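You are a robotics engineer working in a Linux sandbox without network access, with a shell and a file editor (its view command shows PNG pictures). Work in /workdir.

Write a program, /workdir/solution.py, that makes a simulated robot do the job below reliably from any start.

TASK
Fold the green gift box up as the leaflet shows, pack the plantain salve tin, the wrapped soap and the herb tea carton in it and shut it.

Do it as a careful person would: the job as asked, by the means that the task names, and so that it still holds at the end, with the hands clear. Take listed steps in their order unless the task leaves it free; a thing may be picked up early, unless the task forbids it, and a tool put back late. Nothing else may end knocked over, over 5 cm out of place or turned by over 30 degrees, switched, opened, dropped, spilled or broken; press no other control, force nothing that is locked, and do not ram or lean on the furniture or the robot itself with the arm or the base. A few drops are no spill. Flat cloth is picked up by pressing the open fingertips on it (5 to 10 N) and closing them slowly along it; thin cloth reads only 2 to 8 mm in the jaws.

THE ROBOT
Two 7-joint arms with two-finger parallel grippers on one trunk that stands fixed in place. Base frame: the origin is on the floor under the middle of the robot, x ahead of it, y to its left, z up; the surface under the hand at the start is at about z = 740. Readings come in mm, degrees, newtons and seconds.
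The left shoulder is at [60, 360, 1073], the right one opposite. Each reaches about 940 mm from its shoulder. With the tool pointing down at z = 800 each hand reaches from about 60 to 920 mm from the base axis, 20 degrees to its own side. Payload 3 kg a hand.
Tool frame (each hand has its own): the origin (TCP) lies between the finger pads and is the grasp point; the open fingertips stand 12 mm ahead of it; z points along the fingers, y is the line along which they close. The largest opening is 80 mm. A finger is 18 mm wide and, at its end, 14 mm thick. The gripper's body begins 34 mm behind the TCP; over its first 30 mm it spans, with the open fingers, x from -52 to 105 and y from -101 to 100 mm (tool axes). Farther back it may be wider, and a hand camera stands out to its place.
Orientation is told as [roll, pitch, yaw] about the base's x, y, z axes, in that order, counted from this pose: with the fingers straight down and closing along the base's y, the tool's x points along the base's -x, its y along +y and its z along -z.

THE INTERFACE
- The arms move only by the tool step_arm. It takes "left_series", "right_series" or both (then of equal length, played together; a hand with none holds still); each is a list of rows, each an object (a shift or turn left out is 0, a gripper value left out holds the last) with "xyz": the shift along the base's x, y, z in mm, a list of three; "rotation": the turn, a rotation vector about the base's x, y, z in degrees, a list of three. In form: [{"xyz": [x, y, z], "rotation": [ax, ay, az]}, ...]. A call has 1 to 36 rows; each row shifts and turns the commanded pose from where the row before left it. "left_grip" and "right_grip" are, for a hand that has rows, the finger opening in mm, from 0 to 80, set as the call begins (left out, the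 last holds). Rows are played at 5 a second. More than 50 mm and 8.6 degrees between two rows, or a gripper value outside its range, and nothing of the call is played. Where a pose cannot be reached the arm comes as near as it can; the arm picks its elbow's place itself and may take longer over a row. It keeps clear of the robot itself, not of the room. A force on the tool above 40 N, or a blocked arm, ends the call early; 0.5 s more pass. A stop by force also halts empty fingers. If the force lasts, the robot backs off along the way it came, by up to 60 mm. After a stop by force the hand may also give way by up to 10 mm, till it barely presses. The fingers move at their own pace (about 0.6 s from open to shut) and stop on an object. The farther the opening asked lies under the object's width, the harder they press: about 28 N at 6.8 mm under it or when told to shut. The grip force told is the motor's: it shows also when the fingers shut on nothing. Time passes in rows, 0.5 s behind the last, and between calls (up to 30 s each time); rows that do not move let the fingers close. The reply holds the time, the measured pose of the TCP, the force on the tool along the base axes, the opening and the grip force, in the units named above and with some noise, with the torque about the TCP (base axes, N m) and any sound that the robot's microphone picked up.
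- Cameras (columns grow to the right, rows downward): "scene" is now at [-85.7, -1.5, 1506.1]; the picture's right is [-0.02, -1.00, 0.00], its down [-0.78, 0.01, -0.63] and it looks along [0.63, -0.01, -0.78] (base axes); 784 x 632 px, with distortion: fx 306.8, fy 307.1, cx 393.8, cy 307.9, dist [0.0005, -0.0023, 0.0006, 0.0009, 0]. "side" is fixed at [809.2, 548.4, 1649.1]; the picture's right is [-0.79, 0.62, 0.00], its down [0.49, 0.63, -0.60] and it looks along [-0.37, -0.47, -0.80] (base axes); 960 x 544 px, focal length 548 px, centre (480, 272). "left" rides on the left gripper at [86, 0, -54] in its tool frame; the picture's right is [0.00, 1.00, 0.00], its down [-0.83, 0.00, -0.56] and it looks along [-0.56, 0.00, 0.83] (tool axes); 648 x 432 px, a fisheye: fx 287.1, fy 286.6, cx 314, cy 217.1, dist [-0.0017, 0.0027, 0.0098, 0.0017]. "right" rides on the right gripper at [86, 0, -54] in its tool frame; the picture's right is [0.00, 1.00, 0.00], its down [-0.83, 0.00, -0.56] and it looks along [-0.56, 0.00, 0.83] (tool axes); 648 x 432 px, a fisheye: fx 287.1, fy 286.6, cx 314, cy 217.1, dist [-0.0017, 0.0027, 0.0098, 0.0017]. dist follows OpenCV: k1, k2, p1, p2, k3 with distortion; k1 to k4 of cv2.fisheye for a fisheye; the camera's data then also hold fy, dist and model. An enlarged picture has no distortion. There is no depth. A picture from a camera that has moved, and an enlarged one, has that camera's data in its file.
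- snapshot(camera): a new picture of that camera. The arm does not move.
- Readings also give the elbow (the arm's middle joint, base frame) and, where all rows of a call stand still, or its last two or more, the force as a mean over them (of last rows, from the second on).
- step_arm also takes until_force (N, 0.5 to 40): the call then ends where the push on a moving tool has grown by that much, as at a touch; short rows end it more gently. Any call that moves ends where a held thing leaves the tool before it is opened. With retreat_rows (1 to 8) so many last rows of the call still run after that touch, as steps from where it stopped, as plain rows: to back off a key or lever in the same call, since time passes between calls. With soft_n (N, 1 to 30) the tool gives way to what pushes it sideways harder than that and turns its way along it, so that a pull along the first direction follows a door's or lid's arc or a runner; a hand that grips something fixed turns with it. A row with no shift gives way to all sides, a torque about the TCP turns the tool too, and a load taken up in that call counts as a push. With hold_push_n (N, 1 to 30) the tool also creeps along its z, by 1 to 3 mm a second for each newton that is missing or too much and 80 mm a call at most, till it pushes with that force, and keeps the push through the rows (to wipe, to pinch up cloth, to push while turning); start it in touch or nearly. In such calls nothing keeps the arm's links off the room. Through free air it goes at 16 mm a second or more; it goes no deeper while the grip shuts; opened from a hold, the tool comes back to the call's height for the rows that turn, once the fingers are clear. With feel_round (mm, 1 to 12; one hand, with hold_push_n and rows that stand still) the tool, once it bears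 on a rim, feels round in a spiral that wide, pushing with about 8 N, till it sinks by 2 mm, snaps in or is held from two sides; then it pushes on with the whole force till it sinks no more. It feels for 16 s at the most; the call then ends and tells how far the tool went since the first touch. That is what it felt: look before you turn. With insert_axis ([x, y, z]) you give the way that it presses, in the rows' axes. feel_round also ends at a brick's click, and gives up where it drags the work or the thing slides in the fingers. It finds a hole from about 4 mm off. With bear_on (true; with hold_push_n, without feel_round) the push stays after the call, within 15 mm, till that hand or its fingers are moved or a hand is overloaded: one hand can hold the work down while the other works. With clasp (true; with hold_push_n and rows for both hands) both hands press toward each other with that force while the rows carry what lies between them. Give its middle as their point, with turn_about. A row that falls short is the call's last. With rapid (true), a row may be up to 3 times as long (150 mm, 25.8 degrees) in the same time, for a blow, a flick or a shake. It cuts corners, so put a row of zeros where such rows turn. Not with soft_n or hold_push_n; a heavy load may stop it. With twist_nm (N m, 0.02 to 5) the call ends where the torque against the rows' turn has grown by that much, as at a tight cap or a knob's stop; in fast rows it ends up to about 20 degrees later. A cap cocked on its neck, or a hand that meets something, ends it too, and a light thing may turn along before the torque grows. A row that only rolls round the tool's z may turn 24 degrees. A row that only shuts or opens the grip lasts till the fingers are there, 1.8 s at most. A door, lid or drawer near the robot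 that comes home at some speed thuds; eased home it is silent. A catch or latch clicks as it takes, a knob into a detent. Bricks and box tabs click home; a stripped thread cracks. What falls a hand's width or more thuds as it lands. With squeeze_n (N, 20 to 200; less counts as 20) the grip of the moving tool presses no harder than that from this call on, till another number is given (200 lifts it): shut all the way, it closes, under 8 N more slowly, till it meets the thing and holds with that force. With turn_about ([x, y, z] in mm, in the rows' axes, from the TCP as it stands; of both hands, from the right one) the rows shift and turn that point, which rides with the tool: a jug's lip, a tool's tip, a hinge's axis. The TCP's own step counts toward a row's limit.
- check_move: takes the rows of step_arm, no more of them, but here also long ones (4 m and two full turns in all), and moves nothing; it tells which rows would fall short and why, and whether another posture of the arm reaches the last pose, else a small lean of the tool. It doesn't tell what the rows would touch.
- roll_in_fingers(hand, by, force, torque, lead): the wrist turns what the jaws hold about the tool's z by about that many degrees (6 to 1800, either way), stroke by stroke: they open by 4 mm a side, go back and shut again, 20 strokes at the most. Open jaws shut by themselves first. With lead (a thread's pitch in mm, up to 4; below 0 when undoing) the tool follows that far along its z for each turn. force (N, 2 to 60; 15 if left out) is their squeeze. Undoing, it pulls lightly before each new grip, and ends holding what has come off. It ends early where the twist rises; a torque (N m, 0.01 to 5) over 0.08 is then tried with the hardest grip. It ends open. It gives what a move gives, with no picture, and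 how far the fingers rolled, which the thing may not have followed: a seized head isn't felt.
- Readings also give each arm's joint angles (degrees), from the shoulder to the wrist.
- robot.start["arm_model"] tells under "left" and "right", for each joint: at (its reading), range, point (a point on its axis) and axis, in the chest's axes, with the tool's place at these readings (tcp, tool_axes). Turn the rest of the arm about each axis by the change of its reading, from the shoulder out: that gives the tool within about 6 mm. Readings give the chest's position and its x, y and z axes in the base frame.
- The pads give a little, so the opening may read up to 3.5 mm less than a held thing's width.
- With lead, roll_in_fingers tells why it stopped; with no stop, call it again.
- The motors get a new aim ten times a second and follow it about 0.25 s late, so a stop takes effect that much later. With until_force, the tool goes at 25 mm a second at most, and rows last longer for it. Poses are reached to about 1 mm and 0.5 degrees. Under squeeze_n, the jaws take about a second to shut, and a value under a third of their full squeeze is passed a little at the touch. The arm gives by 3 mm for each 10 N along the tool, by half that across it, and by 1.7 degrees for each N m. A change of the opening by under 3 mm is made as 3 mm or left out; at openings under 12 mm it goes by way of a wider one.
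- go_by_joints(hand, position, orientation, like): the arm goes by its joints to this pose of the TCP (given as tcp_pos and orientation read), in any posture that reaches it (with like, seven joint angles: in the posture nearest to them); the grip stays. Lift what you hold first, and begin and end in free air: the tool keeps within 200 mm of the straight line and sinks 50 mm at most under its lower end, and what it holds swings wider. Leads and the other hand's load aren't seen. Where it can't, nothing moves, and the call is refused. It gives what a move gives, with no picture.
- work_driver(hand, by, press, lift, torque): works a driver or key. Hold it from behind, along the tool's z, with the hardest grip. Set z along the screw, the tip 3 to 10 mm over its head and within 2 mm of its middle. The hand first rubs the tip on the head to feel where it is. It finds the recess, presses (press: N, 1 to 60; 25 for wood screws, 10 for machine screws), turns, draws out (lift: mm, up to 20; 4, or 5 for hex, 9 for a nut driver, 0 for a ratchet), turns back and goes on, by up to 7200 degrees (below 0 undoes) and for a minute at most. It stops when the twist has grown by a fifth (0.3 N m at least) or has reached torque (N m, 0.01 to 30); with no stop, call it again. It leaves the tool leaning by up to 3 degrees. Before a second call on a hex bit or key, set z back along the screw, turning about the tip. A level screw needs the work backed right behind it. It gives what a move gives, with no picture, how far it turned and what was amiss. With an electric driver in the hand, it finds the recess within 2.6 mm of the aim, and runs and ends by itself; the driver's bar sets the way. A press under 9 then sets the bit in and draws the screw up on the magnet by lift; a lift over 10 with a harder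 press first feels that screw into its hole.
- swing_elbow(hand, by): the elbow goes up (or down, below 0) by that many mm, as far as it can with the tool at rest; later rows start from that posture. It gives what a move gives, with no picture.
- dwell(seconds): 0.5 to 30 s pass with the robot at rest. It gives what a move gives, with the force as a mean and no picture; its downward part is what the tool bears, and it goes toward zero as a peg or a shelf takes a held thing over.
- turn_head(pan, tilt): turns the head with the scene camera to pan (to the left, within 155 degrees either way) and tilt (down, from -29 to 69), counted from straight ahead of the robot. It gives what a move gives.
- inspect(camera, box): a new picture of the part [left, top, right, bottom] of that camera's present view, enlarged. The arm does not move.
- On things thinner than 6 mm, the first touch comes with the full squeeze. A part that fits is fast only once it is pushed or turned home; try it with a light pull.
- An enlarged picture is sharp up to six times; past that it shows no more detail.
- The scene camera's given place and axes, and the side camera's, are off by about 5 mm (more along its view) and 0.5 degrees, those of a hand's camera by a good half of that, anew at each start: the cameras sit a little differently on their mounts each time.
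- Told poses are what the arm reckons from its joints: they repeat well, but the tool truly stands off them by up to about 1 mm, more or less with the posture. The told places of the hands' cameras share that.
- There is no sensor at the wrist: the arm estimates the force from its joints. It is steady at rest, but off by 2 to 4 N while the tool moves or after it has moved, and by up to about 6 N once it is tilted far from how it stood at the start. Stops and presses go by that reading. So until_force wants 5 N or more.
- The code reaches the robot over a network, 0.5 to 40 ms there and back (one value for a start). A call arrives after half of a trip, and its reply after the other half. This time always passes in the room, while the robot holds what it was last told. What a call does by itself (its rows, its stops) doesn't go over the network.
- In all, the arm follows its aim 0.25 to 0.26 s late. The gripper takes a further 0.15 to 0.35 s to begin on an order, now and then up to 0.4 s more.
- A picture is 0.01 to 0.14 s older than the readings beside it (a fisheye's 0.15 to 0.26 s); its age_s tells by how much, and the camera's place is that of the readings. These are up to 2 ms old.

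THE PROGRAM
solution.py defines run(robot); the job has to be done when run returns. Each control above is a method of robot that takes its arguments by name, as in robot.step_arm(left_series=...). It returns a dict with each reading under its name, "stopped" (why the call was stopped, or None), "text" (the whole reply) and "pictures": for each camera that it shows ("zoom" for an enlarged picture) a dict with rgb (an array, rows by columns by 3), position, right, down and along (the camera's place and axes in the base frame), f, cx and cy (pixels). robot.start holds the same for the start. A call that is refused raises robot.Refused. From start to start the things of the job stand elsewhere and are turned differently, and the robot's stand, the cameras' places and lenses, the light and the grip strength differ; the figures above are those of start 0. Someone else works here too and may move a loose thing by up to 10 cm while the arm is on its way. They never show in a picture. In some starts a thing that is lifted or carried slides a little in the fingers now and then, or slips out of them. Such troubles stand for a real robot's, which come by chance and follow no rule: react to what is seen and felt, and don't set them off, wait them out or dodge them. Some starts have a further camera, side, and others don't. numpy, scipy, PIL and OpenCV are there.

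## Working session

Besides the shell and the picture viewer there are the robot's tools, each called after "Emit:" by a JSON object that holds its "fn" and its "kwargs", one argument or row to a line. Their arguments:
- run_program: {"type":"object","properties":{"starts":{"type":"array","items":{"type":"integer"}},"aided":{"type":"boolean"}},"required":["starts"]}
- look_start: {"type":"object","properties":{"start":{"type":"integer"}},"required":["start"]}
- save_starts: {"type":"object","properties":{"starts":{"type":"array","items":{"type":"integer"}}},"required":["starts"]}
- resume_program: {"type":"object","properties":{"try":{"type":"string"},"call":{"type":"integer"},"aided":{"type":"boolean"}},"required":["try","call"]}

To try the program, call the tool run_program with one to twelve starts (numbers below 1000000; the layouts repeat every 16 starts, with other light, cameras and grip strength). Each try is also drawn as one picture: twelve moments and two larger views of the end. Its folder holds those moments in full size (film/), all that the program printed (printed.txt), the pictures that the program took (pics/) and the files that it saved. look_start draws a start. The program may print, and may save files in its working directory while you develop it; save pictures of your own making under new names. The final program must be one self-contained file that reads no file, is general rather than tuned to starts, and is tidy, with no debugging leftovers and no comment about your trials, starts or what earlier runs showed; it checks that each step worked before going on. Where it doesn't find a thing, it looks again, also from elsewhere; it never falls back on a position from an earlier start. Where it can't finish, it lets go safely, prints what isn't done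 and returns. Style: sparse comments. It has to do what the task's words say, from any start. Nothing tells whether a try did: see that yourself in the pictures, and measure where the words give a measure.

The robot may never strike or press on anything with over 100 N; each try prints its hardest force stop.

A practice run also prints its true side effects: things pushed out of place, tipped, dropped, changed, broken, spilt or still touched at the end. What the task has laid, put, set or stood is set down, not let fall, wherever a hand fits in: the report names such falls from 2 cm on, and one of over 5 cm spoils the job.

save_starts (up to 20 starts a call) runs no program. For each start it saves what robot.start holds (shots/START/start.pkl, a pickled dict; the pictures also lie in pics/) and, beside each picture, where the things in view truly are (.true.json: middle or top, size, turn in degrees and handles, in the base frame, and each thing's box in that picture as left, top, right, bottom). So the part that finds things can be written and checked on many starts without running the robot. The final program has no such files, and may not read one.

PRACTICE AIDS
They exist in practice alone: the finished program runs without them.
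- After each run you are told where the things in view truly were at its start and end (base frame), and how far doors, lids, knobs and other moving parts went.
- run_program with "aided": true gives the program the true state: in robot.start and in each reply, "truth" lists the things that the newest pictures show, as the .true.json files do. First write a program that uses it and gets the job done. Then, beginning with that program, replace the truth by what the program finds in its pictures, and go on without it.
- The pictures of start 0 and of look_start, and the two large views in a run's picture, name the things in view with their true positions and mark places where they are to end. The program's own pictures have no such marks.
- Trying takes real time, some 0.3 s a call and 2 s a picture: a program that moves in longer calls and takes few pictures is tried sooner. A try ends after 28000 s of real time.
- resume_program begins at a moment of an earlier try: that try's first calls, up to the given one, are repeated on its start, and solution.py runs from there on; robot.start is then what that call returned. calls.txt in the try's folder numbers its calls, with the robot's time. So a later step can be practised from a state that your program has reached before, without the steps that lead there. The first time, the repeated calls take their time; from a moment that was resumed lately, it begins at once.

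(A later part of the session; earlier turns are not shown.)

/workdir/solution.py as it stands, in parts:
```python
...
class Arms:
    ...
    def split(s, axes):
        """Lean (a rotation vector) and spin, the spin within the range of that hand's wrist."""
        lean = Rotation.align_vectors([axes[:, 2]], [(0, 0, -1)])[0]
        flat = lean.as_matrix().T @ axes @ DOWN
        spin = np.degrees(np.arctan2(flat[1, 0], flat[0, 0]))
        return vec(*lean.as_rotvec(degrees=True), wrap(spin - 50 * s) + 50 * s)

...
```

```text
truly, at the end (base frame, mm): green gift box middle [444.0, -14.0, 742.0], turned -95.0 degrees; plantain salve tin middle [441.0, -14.0, 752.0], turned -175.0 degrees; green gift box inside top [448.0, -14.0, 743.0], turned -95.0 degrees; wrapped soap middle [451.0, 34.0, 752.0], turned 172.0 degrees; herb tea carton middle [439.0, -64.0, 753.0], turned -3.0 degrees; green gift box right wall top middle [436.0, -104.0, 798.0], turned to 93.9 degrees (shut 90.0, open 0.0); green gift box right back ear middle [465.0, -106.0, 768.0], turned to 89.5 degrees (shut 90.0, open 0.0); green gift box right outer wall middle [436.0, -107.0, 770.0], turned to 89.5 degrees (shut 90.0, open 0.0); green gift box right inner wall middle [437.0, -100.0, 770.0], turned to 85.4 degrees (shut 90.0, open 0.0); green gift box right lid wing middle [438.0, -94.0, 776.0], turned to 95.1 degrees (shut 90.0, open 0.0); green gift box left wall top middle [452.0, 76.0, 798.0], turned to 94.9 degrees (shut 90.0, open 0.0); green gift box right front ear middle [406.0, -101.0, 769.0], turned to 89.4 degrees (shut 90.0, open 0.0); green gift box left outer wall middle [452.0, 80.0, 770.0], turned to 89.6 degrees (shut 90.0, open 0.0); green gift box left front ear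 middle [422.0, 79.0, 769.0], turned to 89.4 degrees (shut 90.0, open 0.0); green gift box left back ear middle [481.0, 74.0, 768.0], turned to 89.5 degrees (shut 90.0, open 0.0); green gift box left inner wall middle [452.0, 73.0, 770.0], turned to 85.0 degrees (shut 90.0, open 0.0)
truly, parts that move: green gift box left lid wing turns from 90 (shut) to 0 (open) degrees: 0 at the start, 0 to 164.4 on the way, 97.9 at the end; green gift box tuck flap turns from 90 (shut) to 0 (open) degrees: -0 at the start, -0 to 111.1 on the way, 88.2 at the end; green gift box lid turns from 90 (shut) to 0 (open) degrees: -0 at the start, -1.3 to 91.3 on the way, 91.3 at the end; green gift box right front ear turns from 90 (shut) to 0 (open) degrees: -0 at the start, -2.1 to 133.7 on the way, 89.4 at the end; green gift box left back ear turns from 90 (shut) to 0 (open) degrees: 0 at the start, -25.8 to 140.2 on the way, 89.5 at the end; green gift box front wall turns from 90 (shut) to 0 (open) degrees: 0 at the start, 0 to 135.5 on the way, 89.2 at the end; green gift box back wall turns from 90 (shut) to 0 (open) degrees: -0 at the start, -1.1 to 147.1 on the way, 91.2 at the end; green gift box right lid wing turns from 90 (shut) to 0 (open) degrees: 0 at the start, 0 to 159.6 on the way, 95.1 at the end
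stow: a move was cut short: stopped in row 4 (left hand): the held thing left the tool; the commanded pose is now the measured one
stow: a move was cut short: stopped in row 13 (left hand): the held thing left the tool; the commanded pose is now the measured one
The box is folded, packed and shut.

start 117: the program ran to its end; ended at 996 s after 568 calls; force stops 2, the hardest at 50 N; side effects: none; picture: runs/102_start117/film.png
truly, at the start (base frame, mm): green gift box middle [497.0, 36.0, 741.0], turned -107.0 degrees; plantain salve tin middle [661.0, 234.0, 749.0], turned 105.0 degrees; green gift box inside top [501.0, 35.0, 743.0], turned -107.0 degrees; wrapped soap middle [765.0, 247.0, 749.0], turned -108.0 degrees; herb tea carton middle [661.0, -198.0, 749.0], turned 42.0 degrees; green gift box right lid wing middle [622.0, -109.0, 741.0], turned to 0.0 degrees (shut 90.0, open 0.0); green gift box right back ear middle [541.0, -95.0, 741.0], turned to 0.0 degrees (shut 90.0, open 0.0); green gift box right inner wall middle [444.0, -141.0, 741.0], turned to 0.0 degrees (shut 90.0, open 0.0); green gift box left inner wall middle [551.0, 214.0, 741.0], turned to 0.0 degrees (shut 90.0, open 0.0); green gift box right wall top middle [453.0, -111.0, 741.0], turned to 0.0 degrees (shut 90.0, open 0.0); green gift box left wall top middle [542.0, 184.0, 741.0], turned to 0.0 degrees (shut 90.0, open 0.0); green gift box right outer wall middle [462.0, -80.0, 741.0], turned to -0.0 degrees (shut 90.0, open 0.0); green gift box left outer wall middle [533.0, 153.0, 741.0], turned to -0.0 degrees (shut 90.0, open 0.0); green gift box left front ear middle [454.0, 167.0, 741.0], turned to -0.0 degrees (shut 90.0, open 0.0); green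 gift box lid middle [651.0, -10.0, 741.0], turned to -0.0 degrees (shut 90.0, open 0.0); green gift box left back ear middle [606.0, 121.0, 741.0], turned to 0.0 degrees (shut 90.0, open 0.0)
truly, at the end (base frame, mm): green gift box middle [443.0, 5.0, 742.0], turned -88.0 degrees; plantain salve tin middle [440.0, 5.0, 752.0], turned 102.0 degrees; green gift box inside top [447.0, 5.0, 743.0], turned -88.0 degrees; wrapped soap middle [444.0, 54.0, 752.0], turned 179.0 degrees; herb tea carton middle [446.0, -44.0, 753.0], turned 4.0 degrees; green gift box left wall top middle [440.0, 95.0, 798.0], turned to 94.9 degrees (shut 90.0, open 0.0); green gift box right wall top middle [446.0, -85.0, 798.0], turned to 94.8 degrees (shut 90.0, open 0.0); green gift box left outer wall middle [440.0, 98.0, 770.0], turned to 89.5 degrees (shut 90.0, open 0.0); green gift box left back ear middle [469.0, 96.0, 768.0], turned to 89.5 degrees (shut 90.0, open 0.0); green gift box left inner wall middle [440.0, 91.0, 770.0], turned to 84.7 degrees (shut 90.0, open 0.0); green gift box right outer wall middle [446.0, -89.0, 770.0], turned to 89.5 degrees (shut 90.0, open 0.0); green gift box left lid wing middle [441.0, 85.0, 776.0], turned to 95.8 degrees (shut 90.0, open 0.0); green gift box left front ear middle [410.0, 94.0, 769.0], turned to 89.4 degrees (shut 90.0, open 0.0); green gift box right back ear middle [475.0, -84.0, 768.0], turned to 89.5 degrees (shut 90.0, open 0.0); green gift box right inner wall middle [446.0, -82.0, 770.0], turned to 84.6 degrees (shut 90.0, open 0.0); green gift box right front ear middle [416.0, -86.0, 769.0], turned to 89.4 degrees (shut 90.0, open 0.0)
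truly, parts that move: green gift box right lid wing turns from 90 (shut) to 0 (open) degrees: 0 at the start, 0 to 158.1 on the way, 94.1 at the end; green gift box right back ear turns from 90 (shut) to 0 (open) degrees: 0 at the start, -28.4 to 132.3 on the way, 89.5 at the end; green gift box right inner wall turns from 90 (shut) to 0 (open) degrees: 0 at the start, -0.1 to 110.6 on the way, 84.6 at the end; green gift box left inner wall turns from 90 (shut) to 0 (open) degrees: 0 at the start, 0 to 106.7 on the way, 84.7 at the end; green gift box right wall top turns from 90 (shut) to 0 (open) degrees: 0 at the start, -0.1 to 95.2 on the way, 94.8 at the end; green gift box left wall top turns from 90 (shut) to 0 (open) degrees: 0 at the start, -0.1 to 99.5 on the way, 94.9 at the end; green gift box right outer wall turns from 90 (shut) to 0 (open) degrees: -0 at the start, -0 to 90.5 on the way, 89.5 at the end; green gift box left outer wall turns from 90 (shut) to 0 (open) degrees: -0 at the start, -0.1 to 90.4 on the way, 89.5 at the end
The box is folded, packed and shut.

start 118: the program ran to its end; ended at 1086 s after 612 calls; force stops 4, the hardest at 40 N; side effects: none; picture: runs/102_start118/film.png
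truly, at the start (base frame, mm): green gift box middle [555.0, -118.0, 741.0], turned -67.0 degrees; plantain salve tin middle [521.0, 139.0, 749.0], turned -34.0 degrees; green gift box inside top [559.0, -116.0, 743.0], turned -67.0 degrees; wrapped soap middle [707.0, 159.0, 749.0], turned 163.0 degrees; herb tea carton middle [736.0, -338.0, 749.0], turned 9.0 degrees; green gift box right inner wall middle [628.0, -288.0, 741.0], turned to 0.0 degrees (shut 90.0, open 0.0); green gift box right wall top middle [616.0, -259.0, 741.0], turned to 0.0 degrees (shut 90.0, open 0.0); green gift box right front ear middle [526.0, -253.0, 741.0], turned to -0.0 degrees (shut 90.0, open 0.0); green gift box right outer wall middle [603.0, -230.0, 741.0], turned to -0.0 degrees (shut 90.0, open 0.0); green gift box right back ear middle [673.0, -190.0, 741.0], turned to 0.0 degrees (shut 90.0, open 0.0); green gift box front wall middle [481.0, -149.0, 741.0], turned to -0.0 degrees (shut 90.0, open 0.0); green gift box left lid wing middle [663.0, 40.0, 741.0], turned to 0.0 degrees (shut 90.0, open 0.0); green gift box left back ear middle [584.0, 17.0, 741.0], turned to 0.0 degrees (shut 90.0, open 0.0); green gift box right lid wing middle [743.0, -149.0, 741.0], turned to 0.0 degrees (shut 90.0, open 0.0); green gift box back wall middle [630.0, -86.0, 741.0], turned to -0.0 degrees (shut 90.0, open 0.0); green gift box left inner wall middle [482.0, 53.0, 741.0], turned to 0.0 degrees (shut 90.0, open 0.0)
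truly, at the end (base frame, mm): green gift box middle [500.0, 4.0, 741.0], turned -90.0 degrees; plantain salve tin middle [498.0, 4.0, 752.0], turned -36.0 degrees; green gift box inside top [504.0, 4.0, 743.0], turned -90.0 degrees; wrapped soap middle [503.0, 52.0, 752.0], turned 177.0 degrees; herb tea carton middle [503.0, -46.0, 752.0], turned 2.0 degrees; green gift box left wall top middle [500.0, 94.0, 798.0], turned to 94.8 degrees (shut 90.0, open 0.0); green gift box right wall top middle [499.0, -86.0, 798.0], turned to 93.8 degrees (shut 90.0, open 0.0); green gift box left outer wall middle [500.0, 98.0, 770.0], turned to 89.6 degrees (shut 90.0, open 0.0); green gift box left front ear middle [470.0, 94.0, 769.0], turned to 89.4 degrees (shut 90.0, open 0.0); green gift box left inner wall middle [500.0, 91.0, 770.0], turned to 85.2 degrees (shut 90.0, open 0.0); green gift box left back ear middle [529.0, 94.0, 768.0], turned to 89.5 degrees (shut 90.0, open 0.0); green gift box right outer wall middle [499.0, -90.0, 770.0], turned to 89.5 degrees (shut 90.0, open 0.0); green gift box left lid wing middle [501.0, 84.0, 776.0], turned to 95.8 degrees (shut 90.0, open 0.0); green gift box right front ear middle [469.0, -86.0, 769.0], turned to 89.4 degrees (shut 90.0, open 0.0); green gift box right inner wall middle [499.0, -82.0, 770.0], turned to 85.5 degrees (shut 90.0, open 0.0); green gift box right back ear middle [528.0, -86.0, 768.0], turned to 89.5 degrees (shut 90.0, open 0.0)
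truly, parts that move: green gift box right inner wall turns from 90 (shut) to 0 (open) degrees: 0 at the start, 0 to 114.1 on the way, 85.5 at the end; green gift box right wall top turns from 90 (shut) to 0 (open) degrees: 0 at the start, 0 to 95.2 on the way, 93.8 at the end; green gift box right front ear turns from 90 (shut) to 0 (open) degrees: -0 at the start, -4.2 to 129 on the way, 89.4 at the end; green gift box right outer wall turns from 90 (shut) to 0 (open) degrees: -0 at the start, -0.7 to 90.5 on the way, 89.5 at the end; green gift box right back ear turns from 90 (shut) to 0 (open) degrees: 0 at the start, -26.9 to 131.9 on the way, 89.5 at the end; green gift box front wall turns from 90 (shut) to 0 (open) degrees: -0 at the start, -0 to 136.7 on the way, 89.1 at the end; green gift box left lid wing turns from 90 (shut) to 0 (open) degrees: 0 at the start, -0.7 to 160.7 on the way, 95.8 at the end; green gift box left back ear turns from 90 (shut) to 0 (open) degrees: 0 at the start, -26.9 to 133.2 on the way, 89.5 at the end
The box is folded, packed and shut.

start 119: the program ran to its end; ended at 1068 s after 603 calls; force stops 0; side effects: none; picture: runs/102_start119/film.png
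truly, at the start (base frame, mm): green gift box middle [684.0, -72.0, 741.0], turned 135.0 degrees; plantain salve tin middle [877.0, 261.0, 749.0], turned -72.0 degrees; green gift box inside top [681.0, -75.0, 743.0], turned 135.0 degrees; wrapped soap middle [666.0, 176.0, 749.0], turned -130.0 degrees; herb tea carton middle [653.0, -355.0, 749.0], turned -120.0 degrees; green gift box left lid wing middle [644.0, -259.0, 741.0], turned to 0.0 degrees (shut 90.0, open 0.0); green gift box tuck flap middle [518.0, -240.0, 741.0], turned to -0.0 degrees (shut 90.0, open 0.0); green gift box lid middle [571.0, -186.0, 741.0], turned to -0.0 degrees (shut 90.0, open 0.0); green gift box left back ear middle [708.0, -208.0, 741.0], turned to 0.0 degrees (shut 90.0, open 0.0); green gift box back wall middle [627.0, -130.0, 741.0], turned to -0.0 degrees (shut 90.0, open 0.0); green gift box left outer wall middle [771.0, -158.0, 741.0], turned to -0.0 degrees (shut 90.0, open 0.0); green gift box left wall top middle [793.0, -181.0, 741.0], turned to 0.0 degrees (shut 90.0, open 0.0); green gift box right front ear middle [660.0, 64.0, 741.0], turned to -0.0 degrees (shut 90.0, open 0.0); green gift box left inner wall middle [815.0, -203.0, 741.0], turned to 0.0 degrees (shut 90.0, open 0.0); green gift box right inner wall middle [553.0, 58.0, 741.0], turned to 0.0 degrees (shut 90.0, open 0.0); green gift box right lid wing middle [498.0, -114.0, 741.0], turned to 0.0 degrees (shut 90.0, open 0.0)
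truly, at the end (base frame, mm): green gift box middle [522.0, -5.0, 741.0], turned -97.0 degrees; plantain salve tin middle [520.0, -4.0, 752.0], turned -73.0 degrees; green gift box inside top [526.0, -5.0, 743.0], turned -97.0 degrees; wrapped soap middle [530.0, 43.0, 752.0], turned 170.0 degrees; herb tea carton middle [520.0, -54.0, 752.0], turned 176.0 degrees; green gift box right wall top middle [511.0, -94.0, 798.0], turned to 94.0 degrees (shut 90.0, open 0.0); green gift box left wall top middle [533.0, 85.0, 798.0], turned to 93.8 degrees (shut 90.0, open 0.0); green gift box right outer wall middle [511.0, -98.0, 770.0], turned to 89.5 degrees (shut 90.0, open 0.0); green gift box right back ear middle [540.0, -98.0, 768.0], turned to 89.5 degrees (shut 90.0, open 0.0); green gift box right front ear middle [481.0, -91.0, 769.0], turned to 89.4 degrees (shut 90.0, open 0.0); green gift box right inner wall middle [512.0, -91.0, 770.0], turned to 85.3 degrees (shut 90.0, open 0.0); green gift box left front ear middle [503.0, 88.0, 769.0], turned to 89.4 degrees (shut 90.0, open 0.0); green gift box right lid wing middle [513.0, -85.0, 776.0], turned to 94.5 degrees (shut 90.0, open 0.0); green gift box left outer wall middle [533.0, 88.0, 770.0], turned to 89.5 degrees (shut 90.0, open 0.0); green gift box left inner wall middle [532.0, 81.0, 770.0], turned to 85.5 degrees (shut 90.0, open 0.0); green gift box left lid wing middle [532.0, 74.0, 776.0], turned to 97.1 degrees (shut 90.0, open 0.0)
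truly, parts that move: green gift box left lid wing turns from 90 (shut) to 0 (open) degrees: 0 at the start, 0 to 162.9 on the way, 97.1 at the end; green gift box tuck flap turns from 90 (shut) to 0 (open) degrees: -0 at the start, -0 to 113.9 on the way, 88.3 at the end; green gift box lid turns from 90 (shut) to 0 (open) degrees: -0 at the start, -0 to 91.3 on the way, 91.3 at the end; green gift box left back ear turns from 90 (shut) to 0 (open) degrees: 0 at the start, -27.8 to 133.4 on the way, 89.5 at the end; green gift box back wall turns from 90 (shut) to 0 (open) degrees: -0 at the start, -0.1 to 148.1 on the way, 91.3 at the end; green gift box left outer wall turns from 90 (shut) to 0 (open) degrees: -0 at the start, -0.9 to 90.4 on the way, 89.5 at the end; green gift box left wall top turns from 90 (shut) to 0 (open) degrees: 0 at the start, 0 to 99.4 on the way, 93.8 at the end; green gift box right front ear turns from 90 (shut) to 0 (open) degrees: -0 at the start, -14.6 to 134.7 on the way, 89.4 at the end
set_aside: the tin is not in the fingers
The box is folded, packed and shut.

start 120: the program ran to its end; ended at 984 s after 561 calls; force stops 1, the hardest at 40 N; side effects: none; picture: runs/102_start120/film.png
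truly, at the start (base frame, mm): green gift box middle [576.0, -23.0, 741.0], turned -99.0 degrees; plantain salve tin middle [526.0, 216.0, 749.0], turned -160.0 degrees; green gift box inside top [580.0, -24.0, 743.0], turned -99.0 degrees; wrapped soap middle [716.0, 296.0, 749.0], turned -158.0 degrees; herb tea carton middle [737.0, -326.0, 749.0], turned 3.0 degrees; green gift box left inner wall middle [606.0, 160.0, 741.0], turned to 0.0 degrees (shut 90.0, open 0.0); green gift box right wall top middle [551.0, -175.0, 741.0], turned to 0.0 degrees (shut 90.0, open 0.0); green gift box left wall top middle [601.0, 129.0, 741.0], turned to 0.0 degrees (shut 90.0, open 0.0); green gift box right outer wall middle [556.0, -143.0, 741.0], turned to -0.0 degrees (shut 90.0, open 0.0); green gift box right inner wall middle [546.0, -206.0, 741.0], turned to 0.0 degrees (shut 90.0, open 0.0); green gift box right front ear middle [479.0, -121.0, 741.0], turned to -0.0 degrees (shut 90.0, open 0.0); green gift box left outer wall middle [596.0, 97.0, 741.0], turned to -0.0 degrees (shut 90.0, open 0.0); green gift box right back ear middle [636.0, -147.0, 741.0], turned to 0.0 degrees (shut 90.0, open 0.0); green gift box left back ear middle [673.0, 75.0, 741.0], turned to 0.0 degrees (shut 90.0, open 0.0); green gift box left front ear middle [516.0, 101.0, 741.0], turned to -0.0 degrees (shut 90.0, open 0.0); green gift box front wall middle [497.0, -10.0, 741.0], turned to -0.0 degrees (shut 90.0, open 0.0)
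truly, at the end (base frame, mm): green gift box middle [493.0, -11.0, 742.0], turned -93.0 degrees; plantain salve tin middle [490.0, -11.0, 752.0], turned -161.0 degrees; green gift box inside top [497.0, -11.0, 743.0], turned -93.0 degrees; wrapped soap middle [498.0, 38.0, 752.0], turned 174.0 degrees; herb tea carton middle [493.0, -62.0, 753.0], turned 0.0 degrees; green gift box right wall top middle [489.0, -101.0, 798.0], turned to 94.0 degrees (shut 90.0, open 0.0); green gift box right outer wall middle [488.0, -104.0, 770.0], turned to 89.5 degrees (shut 90.0, open 0.0); green gift box left wall top middle [497.0, 80.0, 798.0], turned to 94.9 degrees (shut 90.0, open 0.0); green gift box right back ear middle [518.0, -102.0, 768.0], turned to 89.5 degrees (shut 90.0, open 0.0); green gift box right front ear middle [459.0, -99.0, 769.0], turned to 89.4 degrees (shut 90.0, open 0.0); green gift box right inner wall middle [489.0, -97.0, 770.0], turned to 85.3 degrees (shut 90.0, open 0.0); green gift box right lid wing middle [490.0, -91.0, 776.0], turned to 95.2 degrees (shut 90.0, open 0.0); green gift box left outer wall middle [497.0, 83.0, 770.0], turned to 89.6 degrees (shut 90.0, open 0.0); green gift box left front ear middle [467.0, 81.0, 769.0], turned to 89.4 degrees (shut 90.0, open 0.0); green gift box left inner wall middle [497.0, 76.0, 770.0], turned to 85.4 degrees (shut 90.0, open 0.0); green gift box left back ear middle [526.0, 78.0, 768.0], turned to 89.5 degrees (shut 90.0, open 0.0)
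truly, parts that move: green gift box left inner wall turns from 90 (shut) to 0 (open) degrees: 0 at the start, 0 to 106.7 on the way, 85.4 at the end; green gift box right wall top turns from 90 (shut) to 0 (open) degrees: 0 at the start, 0 to 95 on the way, 94 at the end; green gift box left wall top turns from 90 (shut) to 0 (open) degrees: 0 at the start, 0 to 99.4 on the way, 94.9 at the end; green gift box right outer wall turns from 90 (shut) to 0 (open) degrees: -0 at the start, -0 to 90.4 on the way, 89.5 at the end; green gift box right inner wall turns from 90 (shut) to 0 (open) degrees: 0 at the start, 0 to 111.9 on the way, 85.3 at the end; green gift box right front ear turns from 90 (shut) to 0 (open) degrees: -0 at the start, -10.9 to 132.8 on the way, 89.4 at the end; green gift box left outer wall turns from 90 (shut) to 0 (open) degrees: -0 at the start, -0.3 to 90.4 on the way, 89.6 at the end; green gift box right back ear turns from 90 (shut) to 0 (open) degrees: 0 at the start, -28.2 to 138 on the way, 89.5 at the end
stow: a move was cut short: stopped in row 2 (left hand): the held thing left the tool; the commanded pose is now the measured one
The box is folded, packed and shut.

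start 121: the program ran to its end; ended at 1027 s after 563 calls; force stops 2, the hardest at 40 N; side effects: none; picture: runs/102_start121/film.png
truly, at the start (base frame, mm): green gift box middle [599.0, 170.0, 741.0], turned -137.0 degrees; plantain salve tin middle [524.0, 409.0, 749.0], turned -115.0 degrees; green gift box inside top [601.0, 167.0, 743.0], turned -137.0 degrees; wrapped soap middle [744.0, 420.0, 749.0], turned 59.0 degrees; herb tea carton middle [588.0, -175.0, 749.0], turned -167.0 degrees; green gift box right inner wall middle [463.0, 44.0, 741.0], turned to 0.0 degrees (shut 90.0, open 0.0); green gift box right wall top middle [486.0, 65.0, 741.0], turned to 0.0 degrees (shut 90.0, open 0.0); green gift box right outer wall middle [509.0, 87.0, 741.0], turned to -0.0 degrees (shut 90.0, open 0.0); green gift box right back ear middle [570.0, 35.0, 741.0], turned to 0.0 degrees (shut 90.0, open 0.0); green gift box right front ear middle [462.0, 151.0, 741.0], turned to -0.0 degrees (shut 90.0, open 0.0); green gift box left front ear middle [627.0, 305.0, 741.0], turned to -0.0 degrees (shut 90.0, open 0.0); green gift box right lid wing middle [633.0, -18.0, 741.0], turned to 0.0 degrees (shut 90.0, open 0.0); green gift box front wall middle [544.0, 229.0, 741.0], turned to 0.0 degrees (shut 90.0, open 0.0); green gift box left outer wall middle [688.0, 253.0, 741.0], turned to -0.0 degrees (shut 90.0, open 0.0); green gift box left wall top middle [711.0, 275.0, 741.0], turned to 0.0 degrees (shut 90.0, open 0.0); green gift box left inner wall middle [734.0, 296.0, 741.0], turned to 0.0 degrees (shut 90.0, open 0.0)
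truly, at the end (base frame, mm): green gift box middle [536.0, 54.0, 742.0], turned -86.0 degrees; plantain salve tin middle [533.0, 53.0, 752.0], turned -111.0 degrees; green gift box inside top [540.0, 54.0, 743.0], turned -86.0 degrees; wrapped soap middle [534.0, 101.0, 752.0], turned 1.0 degrees; herb tea carton middle [542.0, 4.0, 753.0], turned -174.0 degrees; green gift box left wall top middle [530.0, 144.0, 798.0], turned to 94.9 degrees (shut 90.0, open 0.0); green gift box left outer wall middle [530.0, 147.0, 770.0], turned to 89.5 degrees (shut 90.0, open 0.0); green gift box left front ear middle [500.0, 142.0, 769.0], turned to 89.4 degrees (shut 90.0, open 0.0); green gift box left inner wall middle [530.0, 140.0, 770.0], turned to 84.5 degrees (shut 90.0, open 0.0); green gift box left lid wing middle [532.0, 133.0, 776.0], turned to 95.9 degrees (shut 90.0, open 0.0); green gift box left back ear middle [559.0, 145.0, 768.0], turned to 89.5 degrees (shut 90.0, open 0.0); green gift box lid middle [536.0, 54.0, 796.0], turned to 91.3 degrees (shut 90.0, open 0.0); green gift box front wall middle [483.0, 50.0, 770.0], turned to 89.1 degrees (shut 90.0, open 0.0); green gift box tuck flap middle [486.0, 50.0, 769.0], turned to 88.3 degrees (shut 90.0, open 0.0); green gift box right wall top middle [541.0, -36.0, 798.0], turned to 93.8 degrees (shut 90.0, open 0.0); green gift box back wall middle [588.0, 57.0, 770.0], turned to 91.3 degrees (shut 90.0, open 0.0)
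truly, parts that move: green gift box right inner wall turns from 90 (shut) to 0 (open) degrees: 0 at the start, 0 to 116.2 on the way, 85.3 at the end; green gift box right wall top turns from 90 (shut) to 0 (open) degrees: 0 at the start, 0 to 95.1 on the way, 93.8 at the end; green gift box right outer wall turns from 90 (shut) to 0 (open) degrees: -0 at the start, -0.6 to 90.5 on the way, 89.6 at the end; green gift box right back ear turns from 90 (shut) to 0 (open) degrees: 0 at the start, -27.1 to 130.1 on the way, 89.5 at the end; green gift box right front ear turns from 90 (shut) to 0 (open) degrees: -0 at the start, -11.1 to 131.3 on the way, 89.5 at the end; green gift box left front ear turns from 90 (shut) to 0 (open) degrees: -0 at the start, -11.1 to 130.8 on the way, 89.4 at the end; green gift box right lid wing turns from 90 (shut) to 0 (open) degrees: 0 at the start, 0 to 160.8 on the way, 95.2 at the end; green gift box front wall turns from 90 (shut) to 0 (open) degrees: 0 at the start, 0 to 140.1 on the way, 89.1 at the end
The box is folded, packed and shut.

start 122: the program ran to its end; ended at 951 s after 534 calls; force stops 2, the hardest at 40 N; side effects: none; picture: runs/102_start122/film.png
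truly, at the start (base frame, mm): green gift box middle [617.0, 93.0, 741.0], turned 173.0 degrees; plantain salve tin middle [423.0, 277.0, 749.0], turned -139.0 degrees; green gift box inside top [617.0, 89.0, 743.0], turned 173.0 degrees; wrapped soap middle [447.0, 419.0, 749.0], turned -166.0 degrees; herb tea carton middle [547.0, -271.0, 749.0], turned -131.0 degrees; green gift box right lid wing middle [495.0, -53.0, 741.0], turned to 0.0 degrees (shut 90.0, open 0.0); green gift box right back ear middle [495.0, 28.0, 741.0], turned to 0.0 degrees (shut 90.0, open 0.0); green gift box lid middle [597.0, -66.0, 741.0], turned to -0.0 degrees (shut 90.0, open 0.0); green gift box tuck flap middle [587.0, -141.0, 741.0], turned to -0.0 degrees (shut 90.0, open 0.0); green gift box back wall middle [607.0, 12.0, 741.0], turned to -0.0 degrees (shut 90.0, open 0.0); green gift box right front ear middle [516.0, 186.0, 741.0], turned to -0.0 degrees (shut 90.0, open 0.0); green gift box right outer wall middle [496.0, 109.0, 741.0], turned to -0.0 degrees (shut 90.0, open 0.0); green gift box right wall top middle [465.0, 113.0, 741.0], turned to 0.0 degrees (shut 90.0, open 0.0); green gift box right inner wall middle [434.0, 117.0, 741.0], turned to 0.0 degrees (shut 90.0, open 0.0); green gift box left lid wing middle [699.0, -80.0, 741.0], turned to 0.0 degrees (shut 90.0, open 0.0); green gift box front wall middle [628.0, 173.0, 741.0], turned to 0.0 degrees (shut 90.0, open 0.0)
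truly, at the end (base frame, mm): green gift box middle [444.0, 0.0, 742.0], turned -89.0 degrees; plantain salve tin middle [439.0, -2.0, 752.0], turned -140.0 degrees; green gift box inside top [448.0, 0.0, 743.0], turned -89.0 degrees; wrapped soap middle [443.0, 51.0, 752.0], turned 178.0 degrees; herb tea carton middle [444.0, -52.0, 753.0], turned -178.0 degrees; green gift box right wall top middle [445.0, -91.0, 798.0], turned to 94.9 degrees (shut 90.0, open 0.0); green gift box left wall top middle [443.0, 90.0, 798.0], turned to 95.0 degrees (shut 90.0, open 0.0); green gift box right outer wall middle [445.0, -94.0, 770.0], turned to 89.6 degrees (shut 90.0, open 0.0); green gift box left outer wall middle [443.0, 93.0, 770.0], turned to 89.6 degrees (shut 90.0, open 0.0); green gift box right back ear middle [474.0, -90.0, 768.0], turned to 89.5 degrees (shut 90.0, open 0.0); green gift box left back ear middle [472.0, 90.0, 768.0], turned to 89.5 degrees (shut 90.0, open 0.0); green gift box right inner wall middle [445.0, -87.0, 770.0], turned to 85.3 degrees (shut 90.0, open 0.0); green gift box left inner wall middle [443.0, 86.0, 770.0], turned to 85.1 degrees (shut 90.0, open 0.0); green gift box right front ear middle [415.0, -91.0, 769.0], turned to 89.5 degrees (shut 90.0, open 0.0); green gift box right lid wing middle [446.0, -80.0, 776.0], turned to 95.8 degrees (shut 90.0, open 0.0); green gift box left front ear middle [413.0, 89.0, 769.0], turned to 89.4 degrees (shut 90.0, open 0.0)
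truly, parts that move: green gift box right lid wing turns from 90 (shut) to 0 (open) degrees: 0 at the start, 0 to 160.9 on the way, 95.8 at the end; green gift box right back ear turns from 90 (shut) to 0 (open) degrees: 0 at the start, -27.8 to 136.1 on the way, 89.5 at the end; green gift box lid turns from 90 (shut) to 0 (open) degrees: -0 at the start, -0 to 91.3 on the way, 91.3 at the end; green gift box tuck flap turns from 90 (shut) to 0 (open) degrees: -0 at the start, -0 to 107.7 on the way, 88.3 at the end; green gift box back wall turns from 90 (shut) to 0 (open) degrees: -0 at the start, -0 to 148.2 on the way, 91.3 at the end; green gift box right front ear turns from 90 (shut) to 0 (open) degrees: -0 at the start, -7.8 to 133.3 on the way, 89.5 at the end; green gift box right outer wall turns from 90 (shut) to 0 (open) degrees: -0 at the start, -0.8 to 90.4 on the way, 89.6 at the end; green gift box right wall top turns from 90 (shut) to 0 (open) degrees: 0 at the start, 0 to 95.1 on the way, 94.9 at the end
The box is folded, packed and shut.
```

```bash
cd /workdir && cp solution.py keep/final_102.py && cp -r src keep/src_102 && ls runs/102_start111/film | tr '\n' ' ' && cat > m102.py <<'E'
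import cv2,numpy as np,glob,sys
T=[]
for r in sorted(glob.glob(f'runs/{sys.argv[1]}_*')):
    fs=sorted(glob.glob(f'{r}/pics/*_zoom.png'),key=lambda f:int(f.split('/')[-1].split('_')[0]))
    a,b=cv2.imread(fs[-2]),cv2.imread(fs[-1])
    a=cv2.resize(a[240:510,230:590],(280,210)); h,w=b.shape[:2]; b=cv2.resize(b,(280,210))
    cv2.putText(a,r[-3:],(4,18),0,.6,(255,255,255),2); T.append(np.hstack([a,b]))
while len(T)%3: T.append(0*T[0])
cv2.imwrite('v/ends.png',np.vstack([np.hstack(T[i:i+3]) for i in range(0,len(T),3)]))
E
python3 m102.py 102
```

```text
00_0s.png 01_32s.png 02_67s.png 03_109s.png 04_154s.png 05_223s.png 06_354s.png 07_490s.png 08_646s.png 09_756s.png 10_892s.png 11_989s.png 
```

View /workdir/v/ends.png

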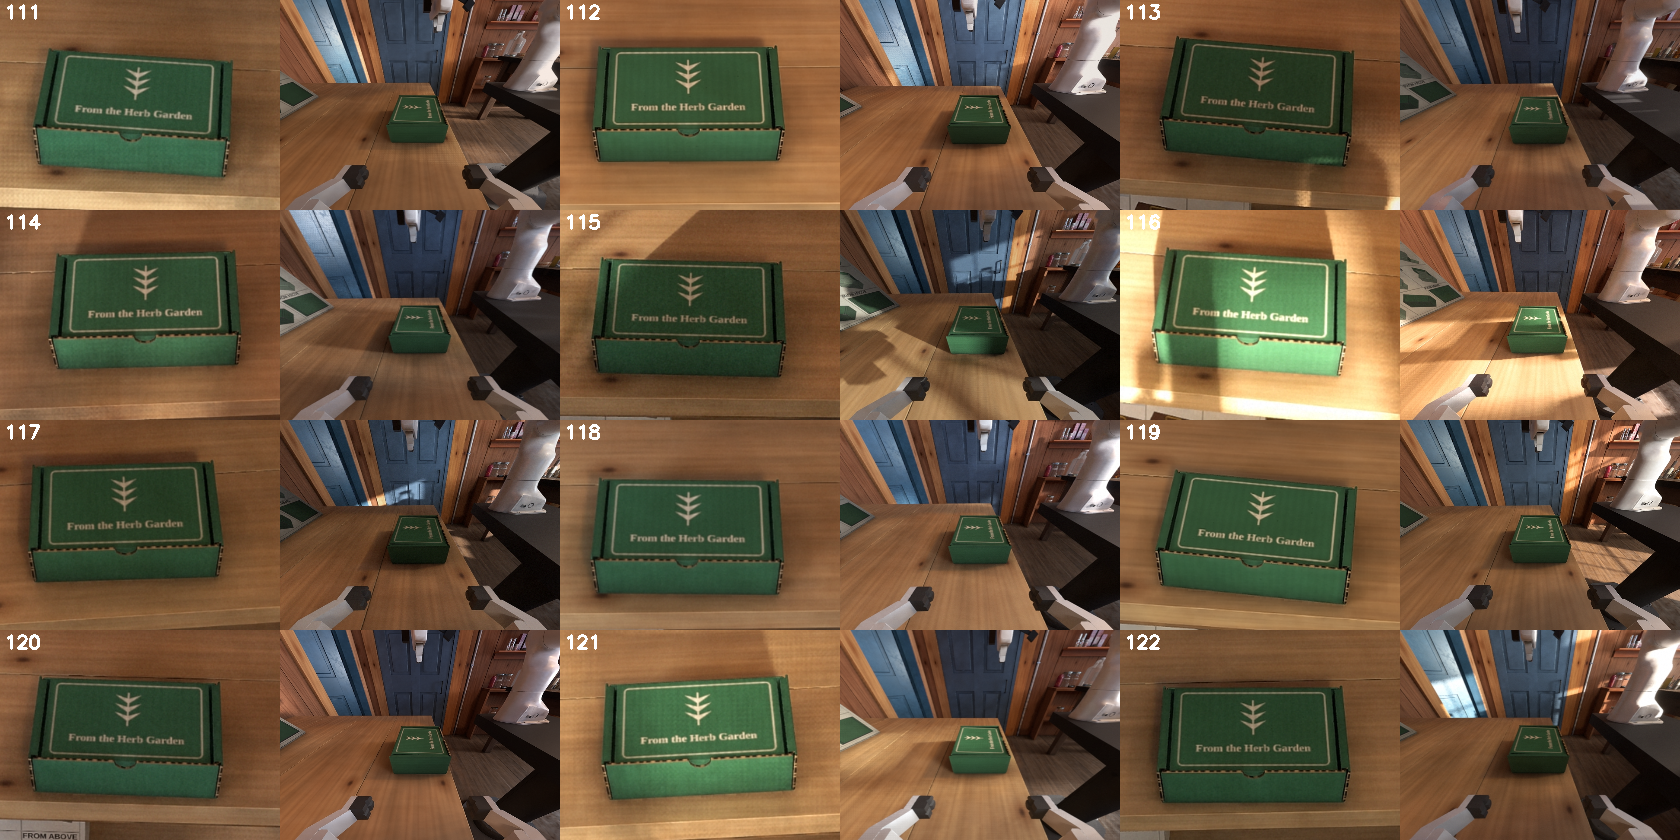

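View /workdir/runs/102_start116/film.png

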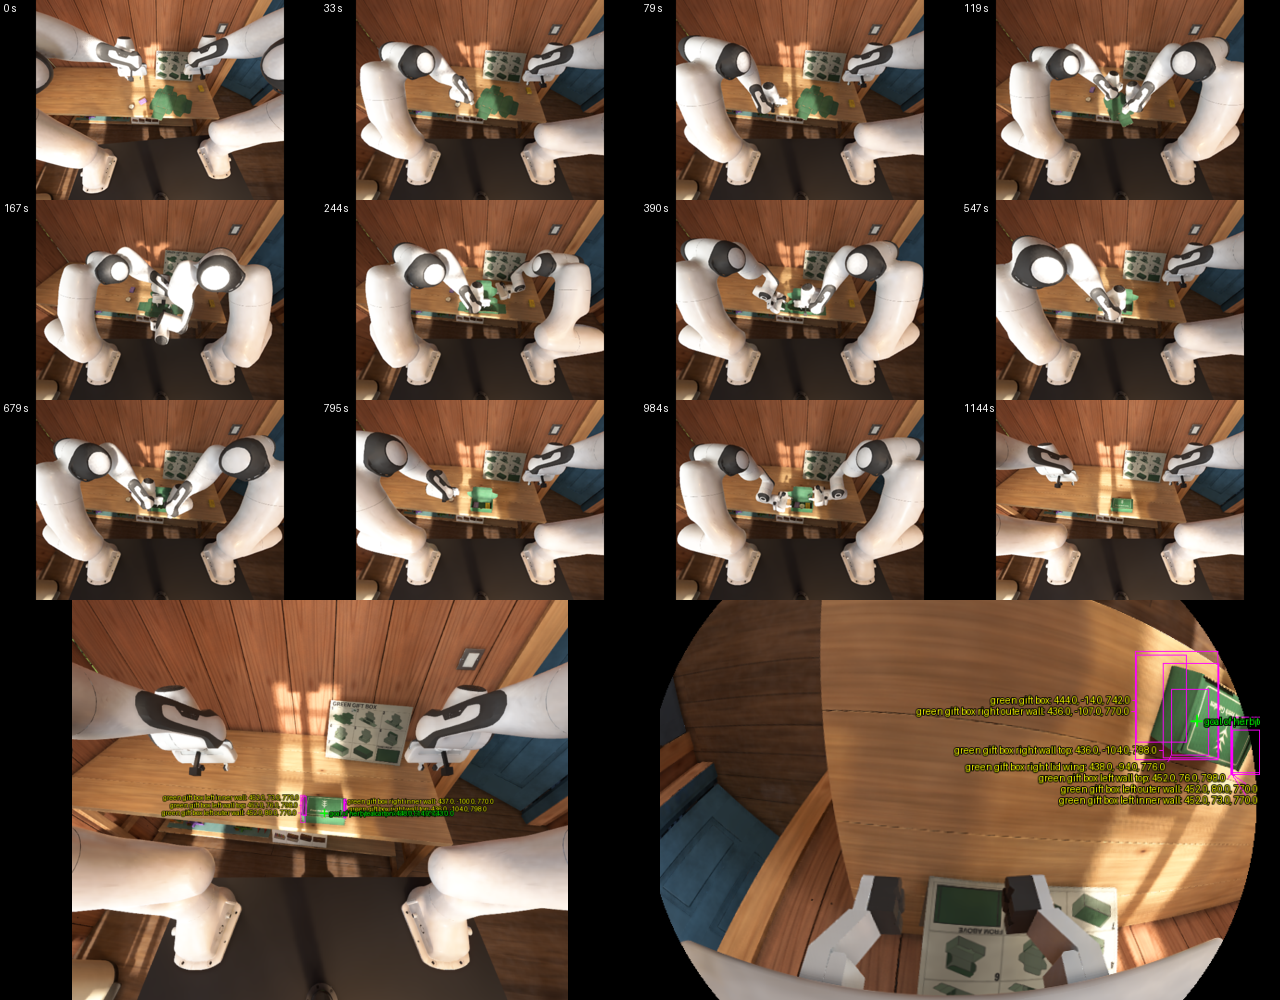

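Emit:
{"fn": "run_program", "kwargs": {
  "starts": [104,123,124,125,126,127,128,129,130,131,132,133]
}}

```text
start 104: the program ran to its end; ended at 986 s after 558 calls; force stops 0; side effects: none; picture: runs/103_start104/film.png
truly, at the start (base frame, mm): green gift box middle [576.0, -23.0, 741.0], turned -99.0 degrees; plantain salve tin middle [526.0, 216.0, 749.0], turned -160.0 degrees; green gift box inside top [580.0, -24.0, 743.0], turned -99.0 degrees; wrapped soap middle [716.0, 296.0, 749.0], turned -158.0 degrees; herb tea carton middle [737.0, -326.0, 749.0], turned 3.0 degrees; green gift box right back ear middle [636.0, -147.0, 741.0], turned to 0.0 degrees (shut 90.0, open 0.0); green gift box right inner wall middle [546.0, -206.0, 741.0], turned to 0.0 degrees (shut 90.0, open 0.0); green gift box right wall top middle [551.0, -175.0, 741.0], turned to 0.0 degrees (shut 90.0, open 0.0); green gift box right outer wall middle [556.0, -143.0, 741.0], turned to -0.0 degrees (shut 90.0, open 0.0); green gift box right lid wing middle [718.0, -151.0, 741.0], turned to 0.0 degrees (shut 90.0, open 0.0); green gift box right front ear middle [479.0, -121.0, 741.0], turned to -0.0 degrees (shut 90.0, open 0.0); green gift box back wall middle [656.0, -36.0, 741.0], turned to -0.0 degrees (shut 90.0, open 0.0); green gift box lid middle [734.0, -49.0, 741.0], turned to -0.0 degrees (shut 90.0, open 0.0); green gift box tuck flap middle [809.0, -62.0, 741.0], turned to -0.0 degrees (shut 90.0, open 0.0); green gift box front wall middle [497.0, -10.0, 741.0], turned to -0.0 degrees (shut 90.0, open 0.0); green gift box left front ear middle [516.0, 101.0, 741.0], turned to -0.0 degrees (shut 90.0, open 0.0)
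truly, at the end (base frame, mm): green gift box middle [499.0, -2.0, 741.0], turned -96.0 degrees; plantain salve tin middle [496.0, -1.0, 752.0], turned -164.0 degrees; green gift box inside top [503.0, -2.0, 743.0], turned -96.0 degrees; wrapped soap middle [508.0, 47.0, 752.0], turned 171.0 degrees; herb tea carton middle [497.0, -52.0, 752.0], turned -4.0 degrees; green gift box right wall top middle [490.0, -92.0, 798.0], turned to 93.8 degrees (shut 90.0, open 0.0); green gift box left wall top middle [509.0, 88.0, 798.0], turned to 94.4 degrees (shut 90.0, open 0.0); green gift box right outer wall middle [490.0, -95.0, 770.0], turned to 89.5 degrees (shut 90.0, open 0.0); green gift box right back ear middle [519.0, -95.0, 768.0], turned to 89.5 degrees (shut 90.0, open 0.0); green gift box left front ear middle [479.0, 91.0, 769.0], turned to 89.4 degrees (shut 90.0, open 0.0); green gift box left outer wall middle [509.0, 91.0, 770.0], turned to 89.5 degrees (shut 90.0, open 0.0); green gift box right inner wall middle [490.0, -88.0, 770.0], turned to 85.5 degrees (shut 90.0, open 0.0); green gift box right front ear middle [460.0, -89.0, 769.0], turned to 89.4 degrees (shut 90.0, open 0.0); green gift box right lid wing middle [492.0, -82.0, 776.0], turned to 94.2 degrees (shut 90.0, open 0.0); green gift box left inner wall middle [508.0, 84.0, 770.0], turned to 84.9 degrees (shut 90.0, open 0.0); green gift box left lid wing middle [509.0, 78.0, 776.0], turned to 95.4 degrees (shut 90.0, open 0.0)
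truly, parts that move: green gift box right back ear turns from 90 (shut) to 0 (open) degrees: 0 at the start, -27.5 to 136.5 on the way, 89.5 at the end; green gift box right inner wall turns from 90 (shut) to 0 (open) degrees: 0 at the start, -0.1 to 111.7 on the way, 85.5 at the end; green gift box right wall top turns from 90 (shut) to 0 (open) degrees: 0 at the start, -0.1 to 95 on the way, 93.8 at the end; green gift box right outer wall turns from 90 (shut) to 0 (open) degrees: -0 at the start, -0 to 90.5 on the way, 89.5 at the end; green gift box right lid wing turns from 90 (shut) to 0 (open) degrees: 0 at the start, 0 to 158.3 on the way, 94.2 at the end; green gift box right front ear turns from 90 (shut) to 0 (open) degrees: -0 at the start, -11.9 to 135.9 on the way, 89.4 at the end; green gift box back wall turns from 90 (shut) to 0 (open) degrees: -0 at the start, -0 to 147.6 on the way, 91.2 at the end; green gift box lid turns from 90 (shut) to 0 (open) degrees: -0 at the start, -0 to 91.3 on the way, 91.3 at the end
The box is folded, packed and shut.

start 123: the program ran to its end; ended at 1024 s after 574 calls; force stops 3, the hardest at 58 N; side effects: none; picture: runs/103_start123/film.png
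truly, at the start (base frame, mm): green gift box middle [458.0, -167.0, 741.0], turned 46.0 degrees; plantain salve tin middle [544.0, 318.0, 749.0], turned 81.0 degrees; green gift box inside top [455.0, -164.0, 743.0], turned 46.0 degrees; wrapped soap middle [504.0, 183.0, 749.0], turned -126.0 degrees; herb tea carton middle [500.0, -400.0, 749.0], turned 24.0 degrees; green gift box left front ear middle [436.0, -303.0, 741.0], turned to -0.0 degrees (shut 90.0, open 0.0); green gift box left outer wall middle [372.0, -254.0, 741.0], turned to -0.0 degrees (shut 90.0, open 0.0); green gift box left wall top middle [350.0, -277.0, 741.0], turned to 0.0 degrees (shut 90.0, open 0.0); green gift box left inner wall middle [328.0, -299.0, 741.0], turned to 0.0 degrees (shut 90.0, open 0.0); green gift box front wall middle [515.0, -223.0, 741.0], turned to -0.0 degrees (shut 90.0, open 0.0); green gift box left back ear middle [322.0, -192.0, 741.0], turned to 0.0 degrees (shut 90.0, open 0.0); green gift box right inner wall middle [587.0, -34.0, 741.0], turned to 0.0 degrees (shut 90.0, open 0.0); green gift box back wall middle [400.0, -110.0, 741.0], turned to -0.0 degrees (shut 90.0, open 0.0); green gift box right front ear middle [594.0, -142.0, 741.0], turned to -0.0 degrees (shut 90.0, open 0.0); green gift box right wall top middle [565.0, -57.0, 741.0], turned to 0.0 degrees (shut 90.0, open 0.0); green gift box left lid wing middle [271.0, -128.0, 741.0], turned to 0.0 degrees (shut 90.0, open 0.0)
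truly, at the end (base frame, mm): green gift box middle [439.0, -8.0, 742.0], turned -96.0 degrees; plantain salve tin middle [435.0, -8.0, 752.0], turned 78.0 degrees; green gift box inside top [443.0, -9.0, 743.0], turned -96.0 degrees; wrapped soap middle [448.0, 40.0, 752.0], turned 171.0 degrees; herb tea carton middle [435.0, -59.0, 752.0], turned -3.0 degrees; green gift box right wall top middle [429.0, -98.0, 798.0], turned to 94.0 degrees (shut 90.0, open 0.0); green gift box left wall top middle [448.0, 81.0, 798.0], turned to 94.9 degrees (shut 90.0, open 0.0); green gift box right back ear middle [458.0, -101.0, 768.0], turned to 89.5 degrees (shut 90.0, open 0.0); green gift box right outer wall middle [429.0, -101.0, 770.0], turned to 89.5 degrees (shut 90.0, open 0.0); green gift box right inner wall middle [429.0, -94.0, 770.0], turned to 85.2 degrees (shut 90.0, open 0.0); green gift box right lid wing middle [431.0, -88.0, 776.0], turned to 94.6 degrees (shut 90.0, open 0.0); green gift box left outer wall middle [448.0, 85.0, 770.0], turned to 89.6 degrees (shut 90.0, open 0.0); green gift box right front ear middle [399.0, -95.0, 769.0], turned to 89.4 degrees (shut 90.0, open 0.0); green gift box left front ear middle [418.0, 85.0, 769.0], turned to 89.4 degrees (shut 90.0, open 0.0); green gift box left back ear middle [477.0, 78.0, 768.0], turned to 89.5 degrees (shut 90.0, open 0.0); green gift box left inner wall middle [448.0, 78.0, 770.0], turned to 85.3 degrees (shut 90.0, open 0.0)
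truly, parts that move: green gift box left front ear turns from 90 (shut) to 0 (open) degrees: -0 at the start, -14.4 to 131.2 on the way, 89.4 at the end; green gift box left outer wall turns from 90 (shut) to 0 (open) degrees: -0 at the start, -0.5 to 90.4 on the way, 89.6 at the end; green gift box left wall top turns from 90 (shut) to 0 (open) degrees: 0 at the start, 0 to 99.4 on the way, 94.9 at the end; green gift box left inner wall turns from 90 (shut) to 0 (open) degrees: 0 at the start, 0 to 107 on the way, 85.3 at the end; green gift box front wall turns from 90 (shut) to 0 (open) degrees: -0 at the start, -0 to 141.6 on the way, 89.2 at the end; green gift box left back ear turns from 90 (shut) to 0 (open) degrees: 0 at the start, -26.5 to 136.7 on the way, 89.5 at the end; green gift box right inner wall turns from 90 (shut) to 0 (open) degrees: 0 at the start, -0.1 to 110.7 on the way, 85.2 at the end; green gift box back wall turns from 90 (shut) to 0 (open) degrees: -0 at the start, -0.1 to 147.3 on the way, 91.3 at the end
stow: the soap is not in the fingers
The box is folded, packed and shut.

start 124: the program ran to its end; ended at 1050 s after 598 calls; force stops 2, the hardest at 40 N; side effects: none; picture: runs/103_start124/film.png
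truly, at the start (base frame, mm): green gift box middle [707.0, -9.0, 741.0], turned 63.0 degrees; plantain salve tin middle [510.0, 262.0, 749.0], turned -156.0 degrees; green gift box inside top [703.0, -7.0, 743.0], turned 63.0 degrees; wrapped soap middle [648.0, 229.0, 749.0], turned -41.0 degrees; herb tea carton middle [570.0, -288.0, 749.0], turned 111.0 degrees; green gift box right lid wing middle [611.0, 156.0, 741.0], turned to 0.0 degrees (shut 90.0, open 0.0); green gift box tuck flap middle [497.0, 99.0, 741.0], turned to -0.0 degrees (shut 90.0, open 0.0); green gift box lid middle [564.0, 65.0, 741.0], turned to -0.0 degrees (shut 90.0, open 0.0); green gift box left inner wall middle [622.0, -174.0, 741.0], turned to 0.0 degrees (shut 90.0, open 0.0); green gift box right back ear middle [688.0, 128.0, 741.0], turned to 0.0 degrees (shut 90.0, open 0.0); green gift box left wall top middle [636.0, -146.0, 741.0], turned to 0.0 degrees (shut 90.0, open 0.0); green gift box left outer wall middle [651.0, -117.0, 741.0], turned to -0.0 degrees (shut 90.0, open 0.0); green gift box left back ear middle [584.0, -73.0, 741.0], turned to 0.0 degrees (shut 90.0, open 0.0); green gift box back wall middle [634.0, 28.0, 741.0], turned to -0.0 degrees (shut 90.0, open 0.0); green gift box left lid wing middle [517.0, -27.0, 741.0], turned to 0.0 degrees (shut 90.0, open 0.0); green gift box left front ear middle [726.0, -146.0, 741.0], turned to -0.0 degrees (shut 90.0, open 0.0)
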